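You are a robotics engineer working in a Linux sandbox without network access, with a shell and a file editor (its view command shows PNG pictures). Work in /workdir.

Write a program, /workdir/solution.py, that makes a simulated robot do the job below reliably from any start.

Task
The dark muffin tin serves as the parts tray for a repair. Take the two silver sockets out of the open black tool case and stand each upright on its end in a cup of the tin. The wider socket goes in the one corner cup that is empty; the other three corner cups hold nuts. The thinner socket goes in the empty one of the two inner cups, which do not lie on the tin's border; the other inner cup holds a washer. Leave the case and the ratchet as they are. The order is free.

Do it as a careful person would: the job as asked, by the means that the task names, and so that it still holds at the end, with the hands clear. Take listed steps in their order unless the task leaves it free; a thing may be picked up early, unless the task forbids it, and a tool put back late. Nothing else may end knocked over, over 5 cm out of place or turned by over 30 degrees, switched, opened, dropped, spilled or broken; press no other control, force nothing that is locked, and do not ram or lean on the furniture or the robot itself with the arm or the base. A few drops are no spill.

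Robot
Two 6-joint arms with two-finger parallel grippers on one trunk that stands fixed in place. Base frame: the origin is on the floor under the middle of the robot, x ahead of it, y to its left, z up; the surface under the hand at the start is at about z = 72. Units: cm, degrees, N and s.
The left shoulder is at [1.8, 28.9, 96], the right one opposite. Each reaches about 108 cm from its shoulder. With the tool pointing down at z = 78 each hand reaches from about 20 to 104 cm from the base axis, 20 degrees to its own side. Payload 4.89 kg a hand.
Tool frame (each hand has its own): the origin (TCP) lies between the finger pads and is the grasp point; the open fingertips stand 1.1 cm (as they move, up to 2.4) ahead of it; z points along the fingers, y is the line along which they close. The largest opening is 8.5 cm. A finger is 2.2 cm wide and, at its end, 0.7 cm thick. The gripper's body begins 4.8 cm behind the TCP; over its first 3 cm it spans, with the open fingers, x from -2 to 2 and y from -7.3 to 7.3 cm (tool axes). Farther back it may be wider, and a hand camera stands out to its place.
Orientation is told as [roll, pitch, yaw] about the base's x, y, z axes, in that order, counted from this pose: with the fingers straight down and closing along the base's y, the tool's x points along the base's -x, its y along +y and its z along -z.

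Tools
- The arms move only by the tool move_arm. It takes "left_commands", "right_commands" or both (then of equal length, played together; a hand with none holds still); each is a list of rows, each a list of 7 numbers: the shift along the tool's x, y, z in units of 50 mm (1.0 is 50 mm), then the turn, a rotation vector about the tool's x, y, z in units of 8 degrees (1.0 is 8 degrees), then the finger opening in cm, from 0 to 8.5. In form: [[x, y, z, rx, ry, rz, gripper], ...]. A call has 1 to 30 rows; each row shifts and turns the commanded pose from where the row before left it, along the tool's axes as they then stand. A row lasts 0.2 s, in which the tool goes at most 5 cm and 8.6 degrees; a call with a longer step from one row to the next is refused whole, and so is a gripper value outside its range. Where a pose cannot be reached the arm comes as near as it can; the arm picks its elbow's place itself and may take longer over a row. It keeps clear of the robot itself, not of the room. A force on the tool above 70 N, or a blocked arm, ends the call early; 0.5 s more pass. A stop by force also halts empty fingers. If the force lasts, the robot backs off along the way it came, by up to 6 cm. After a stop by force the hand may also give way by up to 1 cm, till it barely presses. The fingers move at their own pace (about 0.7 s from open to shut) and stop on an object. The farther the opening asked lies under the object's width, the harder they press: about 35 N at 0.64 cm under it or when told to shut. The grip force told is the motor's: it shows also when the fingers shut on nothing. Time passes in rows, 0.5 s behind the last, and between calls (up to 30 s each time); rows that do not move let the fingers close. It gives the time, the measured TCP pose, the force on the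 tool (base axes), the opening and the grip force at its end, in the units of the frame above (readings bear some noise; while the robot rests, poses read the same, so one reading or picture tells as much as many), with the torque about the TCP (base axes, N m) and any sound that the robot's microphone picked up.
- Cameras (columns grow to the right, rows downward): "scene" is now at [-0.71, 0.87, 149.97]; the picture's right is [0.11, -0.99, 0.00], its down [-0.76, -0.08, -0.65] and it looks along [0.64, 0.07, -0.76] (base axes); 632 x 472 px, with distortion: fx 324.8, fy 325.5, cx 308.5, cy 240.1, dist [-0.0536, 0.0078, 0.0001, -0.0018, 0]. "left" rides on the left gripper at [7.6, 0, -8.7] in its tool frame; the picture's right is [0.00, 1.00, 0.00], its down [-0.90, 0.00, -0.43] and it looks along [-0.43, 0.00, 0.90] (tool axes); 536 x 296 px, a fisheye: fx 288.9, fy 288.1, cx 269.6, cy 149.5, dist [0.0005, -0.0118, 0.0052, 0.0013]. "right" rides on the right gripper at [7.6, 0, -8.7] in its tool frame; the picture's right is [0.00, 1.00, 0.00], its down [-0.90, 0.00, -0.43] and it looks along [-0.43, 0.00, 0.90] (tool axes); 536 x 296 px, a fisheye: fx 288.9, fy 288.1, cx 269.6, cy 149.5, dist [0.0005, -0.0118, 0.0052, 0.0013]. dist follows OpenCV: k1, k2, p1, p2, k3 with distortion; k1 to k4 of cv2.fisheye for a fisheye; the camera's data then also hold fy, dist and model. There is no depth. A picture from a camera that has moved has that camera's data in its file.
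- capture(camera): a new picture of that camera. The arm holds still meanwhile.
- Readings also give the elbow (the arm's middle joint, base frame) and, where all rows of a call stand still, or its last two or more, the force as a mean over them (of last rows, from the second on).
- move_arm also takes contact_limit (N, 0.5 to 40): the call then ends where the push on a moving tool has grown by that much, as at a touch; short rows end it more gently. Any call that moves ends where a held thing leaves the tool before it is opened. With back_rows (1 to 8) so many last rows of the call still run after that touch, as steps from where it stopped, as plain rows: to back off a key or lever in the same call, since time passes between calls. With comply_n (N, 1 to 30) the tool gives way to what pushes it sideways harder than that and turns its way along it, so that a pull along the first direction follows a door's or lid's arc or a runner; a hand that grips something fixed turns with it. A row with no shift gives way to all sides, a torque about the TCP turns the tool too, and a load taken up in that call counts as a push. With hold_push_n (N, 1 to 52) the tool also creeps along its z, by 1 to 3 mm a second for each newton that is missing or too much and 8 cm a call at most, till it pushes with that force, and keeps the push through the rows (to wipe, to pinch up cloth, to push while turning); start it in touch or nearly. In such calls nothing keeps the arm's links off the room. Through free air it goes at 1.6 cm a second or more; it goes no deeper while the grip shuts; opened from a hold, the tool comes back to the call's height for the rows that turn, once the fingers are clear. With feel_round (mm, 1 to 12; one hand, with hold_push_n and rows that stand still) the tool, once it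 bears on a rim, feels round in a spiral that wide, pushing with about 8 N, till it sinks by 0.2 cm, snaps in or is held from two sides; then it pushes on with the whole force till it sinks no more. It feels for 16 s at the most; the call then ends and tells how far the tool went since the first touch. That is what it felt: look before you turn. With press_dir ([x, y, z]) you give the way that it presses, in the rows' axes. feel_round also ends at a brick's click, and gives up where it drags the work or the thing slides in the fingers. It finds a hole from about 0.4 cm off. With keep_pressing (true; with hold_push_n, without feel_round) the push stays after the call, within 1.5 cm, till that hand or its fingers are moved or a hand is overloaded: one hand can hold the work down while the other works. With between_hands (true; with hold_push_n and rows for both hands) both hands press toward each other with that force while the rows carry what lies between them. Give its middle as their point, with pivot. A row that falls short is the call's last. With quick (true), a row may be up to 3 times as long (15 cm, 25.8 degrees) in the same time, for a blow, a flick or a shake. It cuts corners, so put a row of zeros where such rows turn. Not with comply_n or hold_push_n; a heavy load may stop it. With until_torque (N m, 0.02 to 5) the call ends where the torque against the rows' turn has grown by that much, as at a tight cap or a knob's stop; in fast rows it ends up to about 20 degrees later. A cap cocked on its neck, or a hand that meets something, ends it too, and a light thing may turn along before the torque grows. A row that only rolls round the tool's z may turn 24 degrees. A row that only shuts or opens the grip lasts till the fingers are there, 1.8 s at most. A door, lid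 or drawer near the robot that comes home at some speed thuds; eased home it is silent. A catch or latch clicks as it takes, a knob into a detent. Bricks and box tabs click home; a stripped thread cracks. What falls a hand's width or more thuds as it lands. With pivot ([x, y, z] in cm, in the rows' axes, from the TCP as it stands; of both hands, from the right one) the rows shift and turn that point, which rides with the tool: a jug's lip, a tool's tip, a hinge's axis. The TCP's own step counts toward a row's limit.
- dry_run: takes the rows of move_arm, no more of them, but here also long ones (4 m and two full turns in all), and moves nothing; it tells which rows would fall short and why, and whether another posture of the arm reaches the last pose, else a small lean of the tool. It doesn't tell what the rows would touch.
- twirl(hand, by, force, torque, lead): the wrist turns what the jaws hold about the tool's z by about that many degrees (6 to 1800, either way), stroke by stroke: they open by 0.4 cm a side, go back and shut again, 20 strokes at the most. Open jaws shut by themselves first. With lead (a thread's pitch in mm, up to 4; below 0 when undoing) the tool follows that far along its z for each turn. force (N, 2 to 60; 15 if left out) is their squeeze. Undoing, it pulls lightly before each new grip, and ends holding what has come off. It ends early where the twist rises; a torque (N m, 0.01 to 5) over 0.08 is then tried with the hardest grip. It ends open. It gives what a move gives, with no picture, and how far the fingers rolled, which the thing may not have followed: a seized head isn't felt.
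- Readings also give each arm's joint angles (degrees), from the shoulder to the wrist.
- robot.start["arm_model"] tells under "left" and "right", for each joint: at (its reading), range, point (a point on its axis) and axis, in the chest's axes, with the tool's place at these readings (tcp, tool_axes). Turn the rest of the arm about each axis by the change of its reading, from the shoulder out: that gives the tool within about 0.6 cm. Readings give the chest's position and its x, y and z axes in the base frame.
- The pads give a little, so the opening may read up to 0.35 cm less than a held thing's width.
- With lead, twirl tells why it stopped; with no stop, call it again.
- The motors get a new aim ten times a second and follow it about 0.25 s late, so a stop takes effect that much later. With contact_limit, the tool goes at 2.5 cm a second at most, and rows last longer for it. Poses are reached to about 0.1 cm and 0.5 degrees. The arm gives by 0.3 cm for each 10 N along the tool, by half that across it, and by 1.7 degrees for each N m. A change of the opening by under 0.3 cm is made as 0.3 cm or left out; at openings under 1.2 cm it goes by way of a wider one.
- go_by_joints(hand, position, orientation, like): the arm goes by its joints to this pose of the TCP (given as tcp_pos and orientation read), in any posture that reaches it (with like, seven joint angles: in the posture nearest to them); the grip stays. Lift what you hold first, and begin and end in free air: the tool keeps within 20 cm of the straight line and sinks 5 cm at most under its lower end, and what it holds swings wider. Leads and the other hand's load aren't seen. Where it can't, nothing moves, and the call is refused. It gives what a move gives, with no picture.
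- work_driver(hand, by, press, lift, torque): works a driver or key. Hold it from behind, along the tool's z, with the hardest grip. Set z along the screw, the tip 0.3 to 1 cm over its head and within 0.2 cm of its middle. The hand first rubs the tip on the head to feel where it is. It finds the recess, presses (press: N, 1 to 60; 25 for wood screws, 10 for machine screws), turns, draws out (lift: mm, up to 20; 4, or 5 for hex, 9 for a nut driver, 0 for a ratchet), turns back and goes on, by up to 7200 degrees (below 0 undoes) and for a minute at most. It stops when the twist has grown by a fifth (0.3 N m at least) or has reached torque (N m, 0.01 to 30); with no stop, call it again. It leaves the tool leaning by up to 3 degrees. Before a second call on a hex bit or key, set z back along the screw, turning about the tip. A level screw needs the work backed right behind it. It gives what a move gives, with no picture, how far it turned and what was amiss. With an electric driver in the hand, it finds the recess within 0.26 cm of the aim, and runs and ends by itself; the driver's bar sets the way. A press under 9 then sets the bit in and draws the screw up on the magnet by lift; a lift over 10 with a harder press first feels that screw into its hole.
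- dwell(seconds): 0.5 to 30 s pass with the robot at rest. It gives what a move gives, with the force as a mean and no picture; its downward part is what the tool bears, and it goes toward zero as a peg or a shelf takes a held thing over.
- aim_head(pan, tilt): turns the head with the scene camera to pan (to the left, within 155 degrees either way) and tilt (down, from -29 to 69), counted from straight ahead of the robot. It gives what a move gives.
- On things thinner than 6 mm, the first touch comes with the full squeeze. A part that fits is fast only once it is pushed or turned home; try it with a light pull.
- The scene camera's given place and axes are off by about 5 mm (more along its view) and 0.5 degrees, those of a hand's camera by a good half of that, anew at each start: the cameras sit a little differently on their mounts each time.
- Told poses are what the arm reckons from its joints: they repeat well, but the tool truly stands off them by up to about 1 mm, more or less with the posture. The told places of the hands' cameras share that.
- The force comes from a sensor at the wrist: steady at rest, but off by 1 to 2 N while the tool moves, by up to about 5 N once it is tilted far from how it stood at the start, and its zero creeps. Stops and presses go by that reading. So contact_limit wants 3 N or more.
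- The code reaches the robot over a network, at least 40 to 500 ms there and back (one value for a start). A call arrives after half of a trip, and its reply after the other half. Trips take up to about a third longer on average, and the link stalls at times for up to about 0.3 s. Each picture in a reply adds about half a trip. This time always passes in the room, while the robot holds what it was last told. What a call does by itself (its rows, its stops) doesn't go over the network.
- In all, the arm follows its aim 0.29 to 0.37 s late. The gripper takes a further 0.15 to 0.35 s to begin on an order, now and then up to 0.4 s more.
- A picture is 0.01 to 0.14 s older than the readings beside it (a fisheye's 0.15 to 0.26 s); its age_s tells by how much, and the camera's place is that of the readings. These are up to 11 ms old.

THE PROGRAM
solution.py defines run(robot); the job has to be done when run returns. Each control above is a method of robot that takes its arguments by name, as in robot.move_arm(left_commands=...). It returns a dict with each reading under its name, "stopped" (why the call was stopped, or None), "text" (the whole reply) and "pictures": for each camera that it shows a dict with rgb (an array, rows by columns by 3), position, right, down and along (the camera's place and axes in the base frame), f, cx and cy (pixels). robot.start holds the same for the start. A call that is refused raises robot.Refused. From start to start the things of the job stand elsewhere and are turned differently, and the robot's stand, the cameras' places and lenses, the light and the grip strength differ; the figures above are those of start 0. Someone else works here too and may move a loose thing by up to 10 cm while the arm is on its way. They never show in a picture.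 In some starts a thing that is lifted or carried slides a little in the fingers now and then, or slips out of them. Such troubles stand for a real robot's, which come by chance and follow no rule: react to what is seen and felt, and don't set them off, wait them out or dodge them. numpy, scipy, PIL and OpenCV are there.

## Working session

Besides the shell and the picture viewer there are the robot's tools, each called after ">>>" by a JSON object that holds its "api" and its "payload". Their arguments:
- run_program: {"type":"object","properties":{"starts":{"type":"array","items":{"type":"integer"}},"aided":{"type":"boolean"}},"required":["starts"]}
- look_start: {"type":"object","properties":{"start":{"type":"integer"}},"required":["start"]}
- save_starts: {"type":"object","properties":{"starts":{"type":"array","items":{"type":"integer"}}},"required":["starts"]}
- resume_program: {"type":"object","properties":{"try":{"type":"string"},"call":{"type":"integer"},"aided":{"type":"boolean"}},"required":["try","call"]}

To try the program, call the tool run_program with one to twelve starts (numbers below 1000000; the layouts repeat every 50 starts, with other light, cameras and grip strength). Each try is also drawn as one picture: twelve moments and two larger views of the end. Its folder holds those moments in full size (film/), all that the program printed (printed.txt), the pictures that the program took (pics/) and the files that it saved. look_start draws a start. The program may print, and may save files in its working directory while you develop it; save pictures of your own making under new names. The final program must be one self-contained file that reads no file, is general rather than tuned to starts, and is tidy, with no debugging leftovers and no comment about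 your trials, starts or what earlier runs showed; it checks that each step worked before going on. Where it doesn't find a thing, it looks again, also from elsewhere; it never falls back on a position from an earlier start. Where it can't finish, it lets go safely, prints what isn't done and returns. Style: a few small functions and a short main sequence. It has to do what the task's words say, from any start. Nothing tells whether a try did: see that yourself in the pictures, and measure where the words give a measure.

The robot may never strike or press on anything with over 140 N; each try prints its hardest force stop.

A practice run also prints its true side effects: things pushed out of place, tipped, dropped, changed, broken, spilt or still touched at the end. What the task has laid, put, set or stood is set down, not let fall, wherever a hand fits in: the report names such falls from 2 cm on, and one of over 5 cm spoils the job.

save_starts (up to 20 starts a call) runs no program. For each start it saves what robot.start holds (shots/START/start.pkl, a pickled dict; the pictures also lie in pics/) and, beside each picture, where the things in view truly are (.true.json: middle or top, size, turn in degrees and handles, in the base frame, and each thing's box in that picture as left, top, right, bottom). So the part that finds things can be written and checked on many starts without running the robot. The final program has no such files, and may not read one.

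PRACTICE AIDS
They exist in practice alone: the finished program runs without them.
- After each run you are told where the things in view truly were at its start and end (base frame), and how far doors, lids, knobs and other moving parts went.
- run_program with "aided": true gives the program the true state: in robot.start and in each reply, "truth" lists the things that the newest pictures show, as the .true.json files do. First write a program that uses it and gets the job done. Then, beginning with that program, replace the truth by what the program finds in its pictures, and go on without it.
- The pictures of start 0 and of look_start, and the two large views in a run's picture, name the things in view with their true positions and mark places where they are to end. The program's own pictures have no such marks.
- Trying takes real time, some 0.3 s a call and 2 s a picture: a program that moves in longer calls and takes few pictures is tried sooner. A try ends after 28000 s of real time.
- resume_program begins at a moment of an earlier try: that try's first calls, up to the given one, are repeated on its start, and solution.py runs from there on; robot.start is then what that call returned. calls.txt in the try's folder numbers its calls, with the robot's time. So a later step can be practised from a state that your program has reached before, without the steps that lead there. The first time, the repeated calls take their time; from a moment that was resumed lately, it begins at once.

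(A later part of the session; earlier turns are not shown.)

```bash
cd /workdir && ls && wc -l src/*.py && cat src/a_head.py src/b_geom.py src/c_plan.py
```

```text
dev
keep
pics
runs
shots
solution.py
src
start0
   44 src/a_head.py
  234 src/b_geom.py
  124 src/c_plan.py
   87 src/d1_view.py
  111 src/d2_find.py
   80 src/d3_sock.py
  106 src/d4_bench.py
   97 src/e_rig.py
  204 src/f_job.py
 1087 total
"""Stand the two sockets from the tool case in their cups of the muffin tin.

Lengths are in cm and angles in degrees, in the base frame unless said otherwise.
A place is (x, y, yaw) on the table.  A pose is (x, y, z, pitch, yaw) of a TCP: the
fingers always close level, and a positive pitch leans the wrist away from the camera.
"""
from collections import namedtuple
from contextlib import suppress
from itertools import product
from operator import itemgetter

import cv2
import numpy as np
from scipy import ndimage
from scipy.sparse.csgraph import dijkstra
from scipy.spatial.transform import Rotation

# The things
TABLE = 72.0
CASE_HALF, CASE_FLOOR, CASE_RIM = np.array([17.5, 12.0]), TABLE + 0.8, TABLE + 4.5
LID_CENTRE, LID_LEAN = np.array([0, 15.3, TABLE + 16.3]), 10
TIN_HALF, CUP_FLOOR, TIN_RIM = np.array([17.5, 13.25]), TABLE + 0.4, TABLE + 3.3
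CUP_RADIUS, CUP_TAPER = 3.5, 0.345
CUPS = np.array(list(product((-12.0, -4.0, 4.0, 12.0), (-8.33, 0.0, 8.33))))
CORNER_CUPS, INNER_CUPS = [0, 2, 9, 11], [4, 7]
RADIUS, LENGTH = {"wide": 1.25, "thin": 0.86}, 2.6
OTHER = {"wide": "thin", "thin": "wide"}

# The robot
SIDES = {"left": 1, "right": -1}
CAMERA = np.array([7.6, 0, -8.7])
CAMERA_AXES = np.array([[0, 1, 0], [-0.903, 0, -0.43], [-0.43, 0, 0.903]])
WORK_CENTRE, WORK_REACH = np.array([80, 0, TABLE]), 65
STILL = [0] * 6
PARKING = np.array([48, 55, TABLE + 42, -20, -55])

# The way of working
WIDE_OPEN, CUP_OPENING, SQUEEZE = 8.5, 4.0, 0.7
SLACK, TIGHT_SLACK = 1.4, 0.35
HOVER, LOW, MIDDLE, HIGH = 6.5, 15, 26, 39
BLOCKED, REGRASP, DRAG, RETRY = 40, 8, 38, 5
ROUNDS, TIME_ALLOWED = 60, 5400

first = itemgetter(0)


# ---------------------------------------------------------------- geometry

def turned(yaw):
    cos, sin = np.cos(np.radians(yaw)), np.sin(np.radians(yaw))
    return np.array([[cos, -sin, 0], [sin, cos, 0], [0, 0, 1]])


def wrapped(angle):
    return (angle + 180) % 360 - 180


def norm(vectors):
    return np.sqrt(np.einsum("...i,...i", vectors, vectors))


def at_height(xy, z):
    xy = np.asarray(xy, float)[..., :2]
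    return np.concatenate([xy, np.full_like(xy[..., :1], z)], axis=-1)


def to_base(place, points):
    """A thing's own points in the base frame; for a row of places, a row of results."""
    x, y, yaw = place.T[..., None] if np.ndim(place) > 1 else place
    ahead, left, z = np.moveaxis(np.asarray(points, float), -1, 0)
    cos, sin = np.cos(np.radians(yaw)), np.sin(np.radians(yaw))
    return np.stack(np.broadcast_arrays(x + cos * ahead - sin * left, y + sin * ahead + cos * left, z), -1)


def to_local(place, points):
    return (np.asarray(points) - [place[0], place[1], 0]) @ turned(place[2])


def tool_axes(poses):
    """The tool's x, y and z axes at each pose, as the rows of a matrix."""
    pitch, yaw = np.radians(poses[..., 3]), np.radians(poses[..., 4])
    cp, sp, cy, sy = np.cos(pitch), np.sin(pitch), np.cos(yaw), np.sin(yaw)
    axes = [-cp * cy, -cp * sy, sp, -sy, cy, 0 * cy, -sp * cy, -sp * sy, -cp]
    return np.stack(axes, -1).reshape(*poses.shape[:-1], 3, 3)


def poses_at(point, spot, pitch, yaw):
    """The poses that bring a spot of the tool's frame to a point; all four broadcast."""
    poses = np.stack(np.broadcast_arrays(*np.moveaxis(point, -1, 0), pitch, yaw), -1) * 1.0
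    poses[..., :3] -= np.einsum("...i,...ij->...j", spot, tool_axes(poses))
    return poses


def raised(poses, by):
    return poses + [0, 0, by, 0, 0]


# ---------------------------------------------------------------- obstacles
# An obstacle is a function that gives the distance of points from it.

def box(place, centre, half, lean=0):
    axes = turned(place[2]) @ Rotation.from_euler("x", -lean, degrees=True).as_matrix()
    centre = to_base(place, centre)
    return lambda points: norm(np.maximum(np.abs((points - centre) @ axes) - half, 0))


def case_obstacles(case):
    """The lid, which leans back from the hinge, its latch and the case's walls."""
    def walls(points):
        local = np.abs(to_local(case, points))
        beside = np.abs((local[..., :2] - CASE_HALF + 0.4).max(-1)) - 0.4
        return np.hypot(np.maximum(beside, 0), np.maximum(local[..., 2] - CASE_RIM, 0))

    return [box(case, LID_CENTRE, (18, 1.8, 12.5), LID_LEAN),
            box(case, (11.5, 17.6, TABLE + 29.2), (3.2, 1.2, 1.7), LID_LEAN), walls]


def off_cup(tin, points):
    """How far the points are from the axis of the nearest cup."""
    x, y, _ = np.moveaxis(np.abs(to_local(tin, points)), -1, 0)
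    return np.hypot(np.abs(x - 8) - 4, np.minimum(y, np.abs(y - 8.33)))


def tin_obstacle(tin):
    slab = box(tin, (0, 0, TABLE), (*TIN_HALF, TIN_RIM - TABLE))

    def distance(points):
        room = CUP_RADIUS - 0.25 - CUP_TAPER * np.maximum(TIN_RIM - points[..., 2], 0) - off_cup(tin, points)
        return np.hypot(slab(points), np.maximum(room, 0))

    return distance


def ratchet_obstacle(ratchet):
    def distance(points):
        x, y, z = np.moveaxis(to_local(ratchet, points), -1, 0)
        half_width = np.interp(x, (0.5, 1.5, 5.5, 7), (1.4, 0.8, 0.8, 1.7))
        return norm(np.maximum(np.stack([np.abs(x) - 10, np.abs(y) - half_width, z - CASE_FLOOR - 3.2], -1), 0))

    return distance


def room(obstacles, points):
    return np.min([obstacle(points) for obstacle in obstacles], 0)


def within(place, half, points):
    return (np.abs(to_local(place, points)[..., :2]) < half).all(-1)


def ground(case, tin, points):
    """The height of what bears a socket at the points; NaN on the cups' slopes."""
    off = off_cup(tin, points)
    return np.select([within(case, CASE_HALF, points), off < 2.3, off < 3, within(tin, TIN_HALF, points)],
                     [CASE_FLOOR, CUP_FLOOR, np.nan, TIN_RIM], TABLE)


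# ---------------------------------------------------------------- the arm's reach and room

def arm_heading(hand, poses):
    """The bearing (radians) of the upright plane in which the arm bends."""
    wrist = poses[..., :3] - 24.2 * tool_axes(poses)[..., 2, :]
    dx, dy = wrist[..., 0] - 6, wrist[..., 1] - 42 * SIDES[hand]
    return np.arctan2(dy, dx) + SIDES[hand] * np.arcsin(13.4 / np.maximum(np.hypot(dx, dy), 14))


def unwound(hand, poses):
    """The same poses with the yaw counted the way round that the wrist can turn."""
    heading = np.degrees(arm_heading(hand, poses))
    return np.concatenate([poses[..., :4], (heading + wrapped(poses[..., 4] - heading))[..., None]], -1)


def hand_balls(opening):
    """Balls (x, y, z, radius) in the tool's frame that fill the gripper and its camera."""
    half = opening / 2
    finger = [(0.7, half + 0.4, 1.9, 0.45), (-0.7, half + 0.4, 1.9, 0.45), (0, half + 0.7, 1.1, 0.72),
              (0.5, half + 0.8, -0.2, 0.7), (-0.5, half + 0.8, -0.2, 0.7), (0, half + 1.9, -2.8, 1.5),
              (0, 5.2, -6.3, 1.8)]
    return np.array([(x, side * y, z, radius) for x, y, z, radius in finger for side in (-1, 1)]
                    + [(0, 0, -5, 2.3), (*CAMERA, 2.5)])


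def arm_shape(hand, poses, opening):
    """Centres and radii of balls that fill the arm, its stretch and the wrist's roll."""
    side, up = SIDES[hand], np.array([0.0, 0.0, 1.0])
    shoulder = np.array([6.0, 42.0 * side, 96.0])
    axes, heading = tool_axes(poses), arm_heading(hand, poses)
    ahead = np.stack([np.cos(heading), np.sin(heading), 0 * heading], -1)
    out, along = side * np.cross(up, ahead), axes[:, 2]
    link = np.cross(along, side * out)
    link /= norm(link)[:, None]
    wrist = poses[:, :3] - 24.2 * along
    knuckle = wrist - 10 * link
    span = knuckle + 13.4 * out - shoulder
    stretch = norm(span)
    rise = np.arcsin(span[:, 2] / stretch) + np.arccos(
        np.clip((stretch ** 2 + 42.5 ** 2 - 39.2 ** 2) / (2 * 42.5 * stretch), -1, 1))
    elbow = shoulder + 42.5 * (np.cos(rise)[:, None] * ahead + np.sin(rise)[:, None] * up)
    links = [(elbow - 14 * out, elbow, 6.0, 3), (elbow, knuckle + 14.2 * out, 5.6, 14),
             (knuckle + 14.7 * out, knuckle, 4.2, 5), (knuckle - 2.3 * link, wrist + link, 4.2, 5),
             (wrist - 2.3 * along, wrist + 14 * along, 4.2, 6)]
    balls = hand_balls(opening)
    centres = np.concatenate([np.linspace(a, b, count, axis=1) for a, b, _, count in links]
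                             + [poses[:, None, :3] + balls[:, :3] @ axes], 1)
    radii = np.concatenate([[radius] * count for *_, radius, count in links] + [balls[:, 3]])
    return centres, radii, stretch, np.degrees(np.arccos(np.clip(-(axes[:, 0] * link).sum(-1), -1, 1)))


def risk(hand, poses, obstacles, opening):
    """A cost that grows near things and near the arm's limits; infinite out of reach."""
    centres, radii, stretch, roll = arm_shape(hand, poses.reshape(-1, 5), opening)
    reached = (stretch > 25) & (stretch < 81.55) & (roll < 169)
    centres, margins = centres[reached], 0.12 + 0.17 * radii
    costs = np.full(reached.shape, np.inf)
    costs[reached] = 2 * np.exp((stretch[reached] - 81.5) / 0.7) + 0.3 * (roll[reached] / 169) ** 8
    over_ground = np.where(radii > 1, centres[..., 2] - CASE_FLOOR, np.inf)
    for distance in [over_ground] + [obstacle(centres) for obstacle in obstacles]:
        costs[reached] += 12 * np.exp(((radii - distance) / margins).max(-1))
    return costs.reshape(poses.shape[:-1])


def steps_between(start, end, step):
    """Poses up to the end that lie at most step cm and twice as many degrees apart."""
    count = max(norm((end - start)[:3]), norm((end - start)[3:]) / 2) / step
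    return np.linspace(start, end, int(np.ceil(max(count, 1))) + 1)[1:]


def leg_costs(hand, legs, obstacles, opening):
    """The summed risk along each straight leg; infinite where it would run into something."""
    samples = [steps_between(start, end, 2) for start, end in legs]
    costs = risk(hand, np.vstack(samples), obstacles, opening)
    costs[costs > BLOCKED] = np.inf
    return np.add.reduceat(costs, np.cumsum([0] + [len(poses) for poses in samples[:-1]]))


def plan_route(hand, start, goal, obstacles, opening):
    """The corner poses of a short, low-risk way through a road map, or None."""
    ends = unwound(hand, np.array([start, goal]))
    straight = risk(hand, np.vstack([ends[0], steps_between(*ends, 1)]), obstacles, opening)
    if straight.max() < min(max(straight[0], straight[-1]) + 0.5, BLOCKED):
        return ends[1:]
    rng = np.random.default_rng(0)
    share = rng.uniform(-0.2, 1.2, (900, 1)).clip(0, 1)
    nodes = ends[0] + share * (ends[1] - ends[0]) + rng.normal(size=(900, 5)) * [11, 9, 0, 10, 15]
    nodes[:, 2] = TABLE + rng.uniform(11, 42, 900)
    nodes = np.vstack([raised(ends, by) for by in (6, 14, 27)] + [nodes])
    nodes = np.vstack([ends, nodes[risk(hand, nodes, obstacles, opening) < 2][:260]])
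    lengths = norm((nodes[:, None] - nodes) * [1, 1, 1, 0.2, 0.1])
    linked = lengths.argsort(1).argsort(1) < 16
    linked[:2] = True
    a, b = np.nonzero(np.triu(linked | linked.T, 1))
    weights = np.full(lengths.shape, np.inf)
    weights[a, b] = 3 + lengths[a, b] + 2 * leg_costs(hand, zip(nodes[a], nodes[b]), obstacles, opening)
    following = dijkstra(weights, directed=False, indices=1, return_predecessors=True)[1]
    way = [following[0]]
    while way[-1] > 1:
        way.append(following[way[-1]])
    return nodes[way] if way[-1] == 1 else None


def plan_look(hand, points, poses, obstacles, opening):
    """The cost of the best of the poses from which to see polished things at the points, and that pose.

    A polished top is only bright where it mirrors neither the lid nor the arm.
    """
    axes, (centres, radii, *_) = tool_axes(poses), arm_shape(hand, poses, opening)
    costs = risk(hand, poses, obstacles, opening)
    for point in points:
        sight = poses[:, :3] + CAMERA @ axes - point
        right, down, along = np.einsum("nij,nj->in", CAMERA_AXES @ axes, -sight)
        off_axis = np.degrees(np.arctan2(np.hypot(right / 1.8, down), along))
        slant = np.degrees(np.arccos(sight[:, 2] / norm(sight)))
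        rays = point + np.concatenate([np.linspace(0.13, 0.75, 11)[:, None] * sight[:, None],
                                       np.linspace(0.13, 2.2, 21)[:, None] * sight[:, None] * [-1, -1, 1]], 1)
        gaps = [(norm(rays[:, :, None] - centres[:, None]) - radii).min(-1)] + [o(rays) for o in obstacles]
        costs += (4 * np.clip(2 - np.min(gaps, (0, 2)), 0, 2) + np.minimum((off_axis / 22) ** 8, 40)
                  + (slant / 28) ** 4 + norm(sight) / 20) / len(points)
    return costs.min(), poses[costs.argmin()]


# ---------------------------------------------------------------- choosing a grasp

UPRIGHT, LYING, INVERTED = "upright", "lying", "inverted"
YAWS = np.arange(-180.0, 180, 5)

# A lying socket's yaw is the way that its open end points.
Socket = namedtuple("Socket", "name centre posture yaw", defaults=[0])
# Row by row: the pitch to take a socket and to set it down, its middle in the tool's frame,
# the tool's yaw less the socket's, and a cost.  All rows pinch the same width.
Grasps = namedtuple("Grasps", "pick put spot twist cost width")
Transfer = namedtuple("Transfer", "cost hand width spot pick put")


def downward(pitch):
    """The way down in the tool's frame."""
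    return np.stack([-np.sin(np.radians(pitch)), 0 * pitch, np.cos(np.radians(pitch))], -1)


def tip_depth(pitch):
    """How far the fingers' lowest edge lies under the TCP."""
    return np.abs(downward(pitch)) @ [1.1, 0, 2.35]


def standing_grasps(radius):
    """Holds on a standing socket: in the pads' middle or, for reach and in tight spots, at their edge."""
    pitch, x, z = np.vstack([grid(range(-30, 61, 5), 0, 0.85 + 0.6 * radius), grid((-10, 5, 20), (-0.6, 0.6), 2),
                             grid((45, 50, 55), 0.5, 1.9), grid((48, 51), 0.7, 2.05)]).T
    spot = np.stack([x, 0 * x, z], -1) + 0.6 * downward(pitch)
    return Grasps(pitch, pitch, spot, 0 * x, ((pitch - 12) / 28) ** 2 + 14 * x ** 2, 2 * radius)


def lying_grasps(width, twists):
    """Holds that only carry a lying socket to where there is room to right it."""
    pitch, aside, twist = grid(range(-20, 51, 10), (-0.8, 0, 0.8), twists).T
    level = downward(pitch - 90)
    spot = (2 * level[:, 2] + aside)[:, None] * level + (tip_depth(pitch) - 0.55)[:, None] * downward(pitch)
    return Grasps(pitch, pitch, spot, twist, (pitch / 25) ** 2 + 3 * np.abs(aside + pitch / 80), width)


def righting_grasps(radius):
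    """Holds across a lying socket that swing its open end up, so far that it settles upright when let go."""
    pick = np.concatenate([np.arange(-45.0, 0, 5), np.arange(25.0, 60, 5)])
    put = pick - np.sign(pick) * (90 - 0.55 * np.degrees(np.arctan2(2 * radius, LENGTH)))
    pitches = np.column_stack([pick, put])
    depths = tip_depth(pitches) - [radius - 0.2, LENGTH / 2 - 0.4]
    spot = np.einsum("nij,nj->ni", np.linalg.pinv(downward(pitches)), depths)
    return Grasps(pick, put, spot, 180 * (pick < 0), 0 * pick, 2 * radius)


def approaches(hand, grasps, pitches, points, yaws, slack, obstacles):
    """By grasp, point and yaw of the socket, the risk of coming straight down there, and the pose."""
    poses = poses_at(np.reshape(points, (-1, 1, 3)), grasps.spot[:, None, None],
                     pitches[:, None, None], yaws + grasps.twist[:, None, None])
    costs = risk(hand, poses, obstacles, grasps.width + slack)
    hopeful = costs < BLOCKED
    costs[hopeful] += risk(hand, raised(poses[hopeful], HOVER), obstacles, grasps.width + slack) / 2
    return np.where(hopeful, costs, np.inf), unwound(hand, poses)


def endings(hand, grasps, targets, onward, obstacles):
    """By grasp, the costs and poses of all ways to leave the socket at one of the targets."""
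    costs, poses = approaches(hand, grasps, grasps.put, targets, YAWS, TIGHT_SLACK, obstacles)
    return (costs + onward).reshape(len(costs), -1) + grasps.cost[:, None], poses.reshape(len(costs), -1, 5)


def cost_from(points, grasps, targets, onward, obstacles):
    """By point and yaw, the cost of taking a socket up again there and going on by way of the targets."""
    return REGRASP + np.min([approaches(hand, grasps, grasps.pick, points, YAWS, SLACK, obstacles)[0]
                             + endings(hand, grasps, targets, onward, obstacles)[0].min(1)[:, None, None]
                             for hand in SIDES], (0, 1))


def repeats(poses, tried):
    """A cost for poses that are like those tried before."""
    return sum(RETRY * np.exp(-norm((poses - pose) / [2, 2, 2, 25, 25]) ** 2) for pose in tried)


def transfers(socket, grasps, targets, onward, obstacles, tried):
    """Each hand's cheapest transfer of the socket to one of the targets; the fingers may have to go in tight."""
    yaws = socket.yaw if socket.posture == LYING else YAWS
    for hand in SIDES:
        (roomy, picks), (tight, _) = (approaches(hand, grasps, grasps.pick, socket.centre, yaws, slack, obstacles)
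                                      for slack in (SLACK, TIGHT_SLACK))
        pick_costs = np.minimum(roomy, tight + 3) + repeats(picks, tried)
        rows = np.argsort(pick_costs.min((1, 2)) + grasps.cost)[:16]
        best, picks = Grasps(*(field[rows] for field in grasps[:-1]), grasps.width), picks[rows]
        put_costs, puts = endings(hand, best, targets, onward, obstacles)
        costs = pick_costs[rows] + put_costs[:, :, None] + np.abs(picks[..., 4] - puts[:, :, None, 4]) / 300
        row, put, pick = np.unravel_index(costs.argmin(), costs.shape)
        yield Transfer(costs.min(), hand, best.width, best.spot[row], picks[row, 0, pick], puts[row, put])


def plan_transfer(socket, cup, rests, obstacles, tried):
    """The best next transfer: into the cup, or else to a rest in the case from where a better grasp can go on."""
    radius = RADIUS[socket.name]
    standing, righting = standing_grasps(radius), righting_grasps(radius)
    stands, beds = np.vstack([cup, at_height(rests, CASE_FLOOR + LENGTH / 2)]), at_height(rests, CASE_FLOOR + radius)
    from_stands = np.append(0, cost_from(stands[1:], standing, cup, 0, obstacles).min(1))[:, None]
    if socket.posture == UPRIGHT:
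        ways = [(standing, stands, from_stands)]
    else:
        from_beds = cost_from(beds, righting, stands, from_stands, obstacles)
        ways = [(righting._replace(pick=righting.put, put=righting.pick, twist=righting.twist + 180), beds, from_beds)]
        if socket.posture == LYING:
            ways = [(righting, stands, from_stands), (lying_grasps(2 * radius, (0, 180)), beds, from_beds),
                    (lying_grasps(LENGTH, (-90, 90)), beds, from_beds)]
    return min((transfer for way in ways for transfer in transfers(socket, *way, obstacles, tried)), key=first)


def plan_drag(socket, obstacles, tried):
    """The best way to draw the socket into the open with shut fingertips on its top: a transfer of no width."""
    lying = socket.posture == LYING
    ways = circle(4, 2 if lying else 8) @ turned(socket.yaw).T
    way = max(ways, key=lambda way: room(obstacles, socket.centre + np.linspace(0, way, 9)).sum())
    pitch, yaw = grid(range(-20, 31, 5), YAWS).T
    spots, drags = [0, 0, 2.35] + (RADIUS[socket.name] if lying else LENGTH / 2) * downward(pitch), []
    for hand in SIDES:
        picks, puts = (unwound(hand, poses_at(socket.centre + shift, spots, pitch, yaw)) for shift in (0, way))
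        costs = risk(hand, np.array([picks, puts, raised(picks, HOVER), raised(puts, HOVER)]), obstacles, 0).max(0)
        costs = np.where(costs < BLOCKED, costs, np.inf) + DRAG + (pitch / 15) ** 2 + repeats(picks, tried)
        drags.append(Transfer(costs.min(), hand, 0, *(rows[costs.argmin()] for rows in (spots, picks, puts))))
    return min(drags, key=first)
```

```bash
cd /workdir && cat src/d1_view.py src/d2_find.py
```

```text
# ---------------------------------------------------------------- pictures

class View:
    """A picture that can be read at points of the base frame."""

    def __init__(self, picture, shift=0):
        self.picture = picture
        self.position = np.array(picture["position"]) + shift
        self.axes = np.array([picture[axis] for axis in ("right", "down", "along")])
        red, green, blue = cv2.split(cv2.GaussianBlur(np.float32(picture["rgb"]), (0, 0), 0.6) + 8)
        light, warmth = np.log((red + green + blue) / 3), np.log(red / blue)
        self.layers = {"light": light, "white": np.log(blue),
                       "black": np.clip(np.minimum(0.55 - warmth, 4.7 - light) / 0.3, -1, 1)}

    def pixels(self, points):
        lens = self.picture
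        x, y, z = np.moveaxis((points - self.position) @ self.axes.T, -1, 0)
        k, r = [*lens.get("dist", []), 0, 0, 0, 0, 0], np.hypot(x, y) + 1e-9
        if lens.get("model") == "fisheye":
            angle = np.arctan2(r, z)
            scale = angle * np.polyval([k[3], k[2], k[1], k[0], 1], angle ** 2) / r
            u, v = x * scale, y * scale
        else:
            x, y, r = np.array([x, y, r]) / np.maximum(z, r / 2)
            scale = np.polyval([k[4], k[1], k[0], 1], r ** 2) + 2 * k[2] * y + 2 * k[3] * x
            u, v = x * scale + k[3] * r ** 2, y * scale + k[2] * r ** 2
        return lens["f"] * u + lens["cx"], lens.get("fy", lens["f"]) * v + lens["cy"]

    def at(self, points, layer="light"):
        """The layer's values at the points; NaN where they are not in the picture."""
        return ndimage.map_coordinates(self.layers[layer], self.pixels(points)[::-1], order=1, cval=np.nan)

    def blank_out(self, corners):
        """Take what lies behind a convex thing for unseen."""
        hull = cv2.convexHull(np.int32(np.stack(self.pixels(corners), -1)))
        for layer in self.layers.values():
            cv2.fillConvexPoly(layer, hull, np.nan)


def grid(*ranges):
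    """All combinations of the ranges' values, one to a row."""
    return np.stack(np.meshgrid(*ranges, indexing="ij"), -1).reshape(-1, len(ranges)) * 1.0


def climb(score, guess, spans, rounds=6, count=5):
    """The best-scoring values and their score, found on ever finer grids around a guess."""
    offsets = grid(*[np.linspace(-span, span, count) for span in spans])
    for scale in 0.5 ** np.arange(rounds):
        trials = guess + scale * offsets
        scores = score(trials)
        guess = trials[scores.argmax()]
    return guess, scores.max()


def contrast(bright, dark, scale):
    """From -1 to 1, how far the first values exceed the second; 0 where either is unseen."""
    return np.nan_to_num(np.tanh((bright - dark) / scale))


def mount_error(picture, pose):
    """How far a hand's camera sits off its told place, from the pale edges of the open fingers."""
    view, axes = View(picture), tool_axes(pose)
    edges = np.vstack([grid(1.1, (4.37, 5), np.linspace(-2.4, -0.4, 6)), grid(1.1, np.linspace(4.5, 4.85, 6), -2.67)])
    inward = np.repeat([[0, 1, 0], [0, -1, 0], [0, 0, 1.5]], 6, 0)

    def light(shifts, depth):
        points = np.vstack([(edges + depth * inward) * [1, side, 1] for side in (-1, 1)])
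        return view.at(pose[:3] + (points - shifts[:, None]) @ axes)

    def fit(shifts):
        return sum(contrast(light(shifts, depth), light(shifts, -depth), 0.8).mean(-1) for depth in (0.03, 0.12))

    shift, quality = climb(fit, np.zeros(3), [0.8, 0.6, 1.1], 5, 13)
    return shift if quality > 0.9 else np.zeros(3)


def hand_view(picture, pose, gap, error):
    """A hand camera's view with its place corrected and the fingers blanked out."""
    axes, half, tip = tool_axes(pose), gap / 2, 2.55 - 1.3 * (gap / 8.5) ** 3
    view = View(picture, error @ axes)
    pad = np.vstack([grid((-1.3, 1.2), (half - 0.1, half + 1), tip), grid((-1.3, 1.2), (half - 0.1, half + 1.8), -4)])
    links = grid((-2, 1.6), (half - 0.3, half + 4.2), (tip - 4.2, -8))
    for part, side in product((pad, links), (-1, 1)):
        view.blank_out(pose[:3] + part * [1, side, 1] @ axes)
    return view


# ---------------------------------------------------------------- finding the case and the tin

def circle(radius, count=16):
    angles = np.linspace(0, 2 * np.pi, count, endpoint=False)
    return radius * np.stack([np.cos(angles), np.sin(angles), 0 * angles], -1)


def disc(radius):
    return np.vstack([circle(share * radius, round(40 * share)) for share in np.linspace(0.1, 1, 7)])


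def outline(half, z):
    """Points along the sides of a level rectangle."""
    along = np.linspace(-0.88, 0.88, 9)
    return at_height(np.vstack([grid(along, (-1, 1)), grid((-1, 1), along)]) * half, z)


def peaks(rating):
    """The flat indices of a map's local maxima, the highest first."""
    found = np.flatnonzero(rating == ndimage.maximum_filter(rating, 9))
    return found[np.argsort(-rating.flat[found])]


def search(parts, centre, reach, step):
    """The few places around a centre where a pattern fits best.

    Each part of the pattern is a function that rates points, with its points at one height.
    """
    side, yaws = np.arange(-reach, reach, step), np.arange(-180, 180, 4)
    area = centre[:2] + grid(side, side)
    maps = [np.float32(rate(at_height(area, points[0, 2]))).reshape(len(side), -1) / len(points)
            for rate, points in parts]
    totals = np.array([sum(np.roll(rating, -shift, (0, 1)) for rating, (_, points) in zip(maps, parts)
                           for shift in np.rint(points @ turned(yaw)[:2].T / step).astype(int)) for yaw in yaws])
    return np.column_stack([area, yaws[totals.argmax(0).flat]])[peaks(totals.max(0))[:5]]


def blackness(views, points):
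    return np.nan_to_num([view.at(points, "black") for view in views])


def cup_likeness(views, centres, width, count):
    outer, inner = (centres[..., None, :] + circle(CUP_RADIUS + way * width, count) for way in (1, -1))
    return np.max([contrast(view.at(outer), view.at(inner), 0.2).mean(-1) for view in views], 0)


def fit_tin(views, guess):
    """The tin's place, from the rims of its cups, and how well they fit."""
    def fit(places):
        return cup_likeness(views, to_base(places, at_height(CUPS, TIN_RIM)), width, 32).mean(-1)

    for width in (0.4, 0.15):
        guess, quality = climb(fit, guess, np.array([3, 3, 8]) * width, 4)
    return guess, quality


def find_tin(views, centre, reach):
    """The tin's place, with its y pointing away from the robot, and how well it fits."""
    cups = (lambda centres: cup_likeness(views, centres, 0.45, 12), at_height(CUPS, TIN_RIM))
    place = search([cups], centre, reach, 0.5)[0]
    return fit_tin(views, place + [0, 0, 180 * (to_local(place, np.zeros(3))[1] > 0)])


def on_lid(points):
    """Points given across, up and through the lid, in the case's frame."""
    return Rotation.from_euler("x", 90 - LID_LEAN, degrees=True).apply(points) + LID_CENTRE


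def case_edges(grown):
    return np.vstack([outline(CASE_HALF + grown, CASE_RIM + grown), outline(CASE_HALF + grown, TABLE - grown)]
                     + [on_lid(outline(CASE_HALF + grown, way * (1.25 + grown))) for way in (-1, 1)])


def fit_case(views, guess):
    """The case's place, from its black edges against the room, and how well they fit."""
    def fit(places):
        inside, outside = (blackness(views, to_base(places, case_edges(way * width - 0.1))) for way in (-1, 1))
        return (inside - outside).mean((0, 2))

    for width in (0.8, 0.25):
        guess, quality = climb(fit, guess, np.array([2, 2, 6]) * width, 4)
    return guess, quality


def find_case(views, centre, reach, tin):
    """The case's place, from its black tray and lid, and how well it fits."""
    def solid(points):
        on_tin = within(tin, TIN_HALF, points) & (points[:, 2] <= CASE_RIM)
        seen = blackness(views, points)
        return np.where(on_tin, -1, (seen.mean(0) + seen.min(0)) / 2)

    lid = [(lambda points: solid(points) / 2, on_lid(grid(np.linspace(-16, 16, 9), up, 0))) for up in (-8, 10)]
    around = (lambda points: -blackness(views, points).min(0), outline(CASE_HALF + 1.5, CASE_RIM))
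    places = search(lid + [(solid, outline(CASE_HALF - 1.5, CASE_RIM)), around], centre, reach, 1)
    return max((fit_case(views, place) for place in places), key=itemgetter(1))


def find_ratchet(views, case):
    """The ratchet's place: bright cap, collar, neck and head in a line on the case's black floor."""
    def black(points):
        return np.where(within(case, CASE_HALF, points), blackness(views, points).mean(0), 1)

    def fit(places):
        return black(to_base(places, dark)).mean(-1) - black(to_base(places, bright)).mean(-1)

    bright = grid((-9.4, -8.6, -1, 0, 1.5, 3, 4.5, 6, 7, 9.3), (-0.4, 0.4), CASE_FLOOR + 2)
    dark = at_height(np.vstack([grid((-10.8, -6, -3, 10.8), 0), grid((-9, -5, 0, 3, 5), (-1.8, 1.8))]), CASE_FLOOR + 2)
    guesses = search([(lambda points: -black(points), bright), (black, dark)], case, 24, 0.4)
    return climb(fit, guesses[0], (0.5, 0.5, 4), 3)
```

```bash
cd /workdir && cat src/d3_sock.py src/d4_bench.py
```

```text
# ---------------------------------------------------------------- finding the sockets

def all_round(contrasts):
    """A rating of an outline that is high only if none of its parts is missing."""
    return (contrasts.mean(-1) + contrasts.min(-1)) / 2


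def fit_standing(view, name, spot):
    """How well a standing socket fits near a spot on the ground, by the evenly bright rim of its top."""
    def fit(centres):
        tops = at_height(centres, spot[2] + LENGTH)[:, None]
        bore, rim, inside, outside, around = (view.at(tops + circle(share * RADIUS[name], 24), "white")
                                              for share in (0.55, 0.82, 0.92, 1.08, 1.22))
        edge = 0.7 * contrast(rim, around, 0.5) + 0.3 * contrast(inside, outside, 0.4)
        uneven = rim.std(-1) + np.maximum((bore - rim).mean(-1), 0)
        return all_round(edge.reshape(-1, 8, 3).mean(-1)) - 1.5 * np.nan_to_num(uneven, nan=1)

    centre, quality = climb(fit, spot[:2], (1, 1), 3, 15)
    hollow = view.at(at_height(centre, spot[2] + LENGTH) + disc(0.8 * RADIUS[name]), "white").std() > 0.2
    return quality, Socket(name, at_height(centre, spot[2] + LENGTH / 2), UPRIGHT if hollow else INVERTED)


def fit_lying(view, name, spot, share=1):
    """How well a lying socket fits near a spot on the ground, by a bright band along this share of its back."""
    radius = RADIUS[name]

    def fit(places):
        def white(along=np.linspace(-1.1, 1.1, 5), across=np.linspace(-0.45, 0.45, 4)):
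            points = grid(along, across, 1.7) * [share, radius, radius] + [0, 0, spot[2]]
            return view.at(to_base(places, points), "white").reshape(len(places), len(along), -1)

        band = white()
        ends = contrast(band[:, ::4], white(along=(-1.6, 1.6)), 0.6).mean(2)
        sides = contrast(band.mean(2, keepdims=True), white(across=(-1.1, 1.1)), 0.6).mean(1)
        return all_round(np.hstack([ends, sides])) - np.nan_to_num(band.std(1), nan=1).mean(1)

    places = grid(*spot[:2, None] + np.linspace(-0.8, 0.8, 7), range(0, 180, 12))
    (*centre, yaw), quality = climb(fit, places[fit(places).argmax()], (0.2, 0.2, 8), 3)
    return quality, Socket(name, at_height(centre, spot[2] + radius), LYING, yaw)


def bright_spots(view, centre, reach, height, ratchet):
    """The spots at a height around a centre over which something small shines, the brightest first."""
    side = np.arange(-reach, reach, 0.25)
    area = at_height(centre[:2] + grid(side, side), height)
    white = np.nan_to_num(view.at(area + [0, 0, 2.2], "white"), nan=3)
    white[ratchet_obstacle(ratchet)(area) < 0.1] = np.percentile(white, 40)
    filled = ndimage.grey_closing(white.reshape(len(side), -1), 7)
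    shine = ndimage.gaussian_filter(filled - ndimage.grey_opening(filled, 14), 2.5)
    return [area[peak] for peak in peaks(shine) if shine.flat[peak] > 0.15]


def fit_socket(view, name, spot, by_wall):
    """How well the named socket fits near a spot on the ground, and how it stands or lies there.

    One that points at a wall, or leans on it, mirrors the wall and so looks shorter.
    """
    standing = max((fit_standing(view, kind, spot) for kind in RADIUS), key=first)
    lying = max((fit_lying(view, name, spot, share) for share in ((1, 0.75) if by_wall else (1,))), key=first)
    quality, socket = standing if standing[0] > 0.7 * lying[0] else lying
    return quality * (socket.name == name), socket


def facing(socket, way):
    """The lying socket with its yaw toward that end which points more or less this way."""
    return socket._replace(yaw=socket.yaw + 180 * ((way @ turned(socket.yaw))[0] < 0))


def shows_bore(view, socket):
    """Whether the end of a lying socket to which its yaw points has a dark hole."""
    face = disc(RADIUS[socket.name])[:, ::-1]
    faces = face[face[:, 2] < 0.2 * RADIUS[socket.name]] + grid(LENGTH / 2 + np.linspace(-0.2, 0.2, 5), 0, 0)[:, None]
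    dark, light = np.percentile(view.at(socket.centre + faces @ turned(socket.yaw).T, "white"), (12, 70), axis=1)
    return (light - dark).min() > 0.43


def holds_metal(view, cup):
    return np.ptp(np.percentile(view.at(at_height(cup, CUP_FLOOR + 0.6) + disc(2), "white"), (30, 90))) > 0.85


# ---------------------------------------------------------------- what is known of the table

class Setback(Exception):
    """A step did not work out; the things have to be looked at anew."""


class Bench:
    """Where the things were last seen, each socket's cup, the picks tried so far and the sightings that deceived."""

    def __init__(self):
        self.case = self.tin = self.ratchet = None
        self.sockets, self.goals, self.tried, self.mistaken = {}, {}, [], []

    def cups(self, numbers):
        """Where the middle of a socket is that stands in each of these cups."""
        return to_base(self.tin, at_height(CUPS[numbers], CUP_FLOOR + LENGTH / 2))

    def small_parts(self):
        """Where the nuts and the washer lie."""
        filled = [cup for cup in CORNER_CUPS + INNER_CUPS if cup not in self.goals.values()]
        return at_height(self.cups(filled), CUP_FLOOR + 0.6)

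    def is_home(self, name):
        socket = self.sockets.get(name)
        return bool(socket) and socket.posture == UPRIGHT and norm(socket.centre - self.cups(self.goals[name])) < 1.7

    def obstacles(self, but=None):
        """All that is known to be in the way, and the table behind the tin, where things may be stacked."""
        if self.case is None:
            return []
        things = case_obstacles(self.case) + [tin_obstacle(self.tin), box(self.tin, (0, 29.5, TABLE), (19, 13, 12))]
        if self.ratchet is not None:
            things.append(ratchet_obstacle(self.ratchet))
        return things + [box(np.zeros(3), socket.centre, (1, 1, 1.3))
                         for socket in self.sockets.values() if socket.name != but]

    def cup_around(self, socket):
        """The middle, at the socket's height, of the cup that it is in, or None."""
        cup = min(at_height(self.cups(slice(None)), socket.centre[2]), key=lambda cup: norm(cup - socket.centre))
        return cup if norm(cup - socket.centre) < 2.5 else None

    def aim_for(self, socket):
        """Within a cup the fingers only fit in the middle, and gather the socket there."""
        cup = self.cup_around(socket)
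        return socket if cup is None else socket._replace(centre=cup)

    def plan(self, socket):
        """The socket's next transfer."""
        cup, obstacles = self.cups(self.goals[socket.name]), self.obstacles(socket.name)
        rests = to_base(self.case, grid(np.linspace(-13.5, 13.5, 7), (-8, -4, 0, 4), CASE_FLOOR + LENGTH / 2))
        rests = rests[room(obstacles, rests) > 2.2]
        transfer = min(plan_transfer(self.aim_for(socket), cup, rests, obstacles, self.tried),
                       plan_drag(socket, obstacles, self.tried), key=first)
        if transfer.cost == np.inf or room(obstacles, cup) < 2.2:
            raise Setback(f"no hand can bring the {socket.name} socket to its cup")
        return transfer

    def lookouts(self):
        """Where to search, and from what height: the case and the tin, around them, and the case from close by."""
        halves = [to_base(place, [x, 0, CASE_RIM]) for place in (self.case, self.tin) for x in (-9, 9)]
        around = at_height((self.case + self.tin) / 2, CASE_RIM) + circle(28, 6)
        nooks = to_base(self.case, grid((-13, 0, 13), (8, -8), CASE_RIM))
        return [*product([*halves, *around], [MIDDLE]), *product(nooks, [LOW])]

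    def is_other_thing(self, view, socket):
        """Whether what looks like this socket is some other known thing, or lies behind one."""
        sight = view.position - socket.centre - [0, 0, 1]

        def hides(points):
            return (norm(np.cross(np.reshape(points, (-1, 3)) - view.position, sight)) < 1.5 * norm(sight)).any()

        others = ([other for other in self.sockets.values() if other.name != socket.name]
                  + [other for other in self.mistaken if other.name == socket.name])
        return (ratchet_obstacle(self.ratchet)(socket.centre) < 0.3
                or not room(self.obstacles(socket.name), view.position - np.linspace(0, 0.85 * sight, 30)).all()
                or hides([other.centre + [0, 0, 1] for other in others])
                or socket.posture != LYING and hides(self.small_parts()))

    def candidates(self, view, name, centre, reach, least):
        """What looks like the named socket around a centre, the likeliest first; glare on the table may deceive."""
        found = []
        for height in (CUP_FLOOR, TIN_RIM):
            for spot in bright_spots(view, centre, reach, height, self.ratchet):
                spot = at_height(spot, ground(self.case, self.tin, spot))
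                if abs(spot[2] - height) < 1:
                    in_bare_cup = spot[2] == CUP_FLOOR and norm(self.small_parts() - spot).min() > CUP_RADIUS
                    by_wall = in_bare_cup or room(case_obstacles(self.case), spot) < 2.2
                    quality, socket = fit_socket(view, name, spot, by_wall)
                    found.append((quality - 0.17 * (spot[2] == TABLE), socket))
        found.sort(key=lambda fit: 0.2 * (fit[1].posture == LYING) - fit[0])
        return [socket for quality, socket in found if quality > least and not self.is_other_thing(view, socket)]

    def recognise(self, view, name, centre):
        """Note and give the socket as a close view shows it, at or around where it should be; else None."""
        self.sockets.pop(name, None)
        found = self.candidates(view, name, centre, 16, 0.45)
        found.sort(key=lambda socket: socket.posture == LYING and norm(socket.centre - centre) > 2)
        return self.sockets.setdefault(name, found[0]) if found else None

    def refute(self, socket):
        """Note that what looked like this socket does not feel like it; while both lie, they look alike."""
        self.mistaken.append(socket)
        if all(known.posture == LYING for known in self.sockets.values()):
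            self.sockets = {OTHER[name]: known._replace(name=OTHER[name]) for name, known in self.sockets.items()}
```

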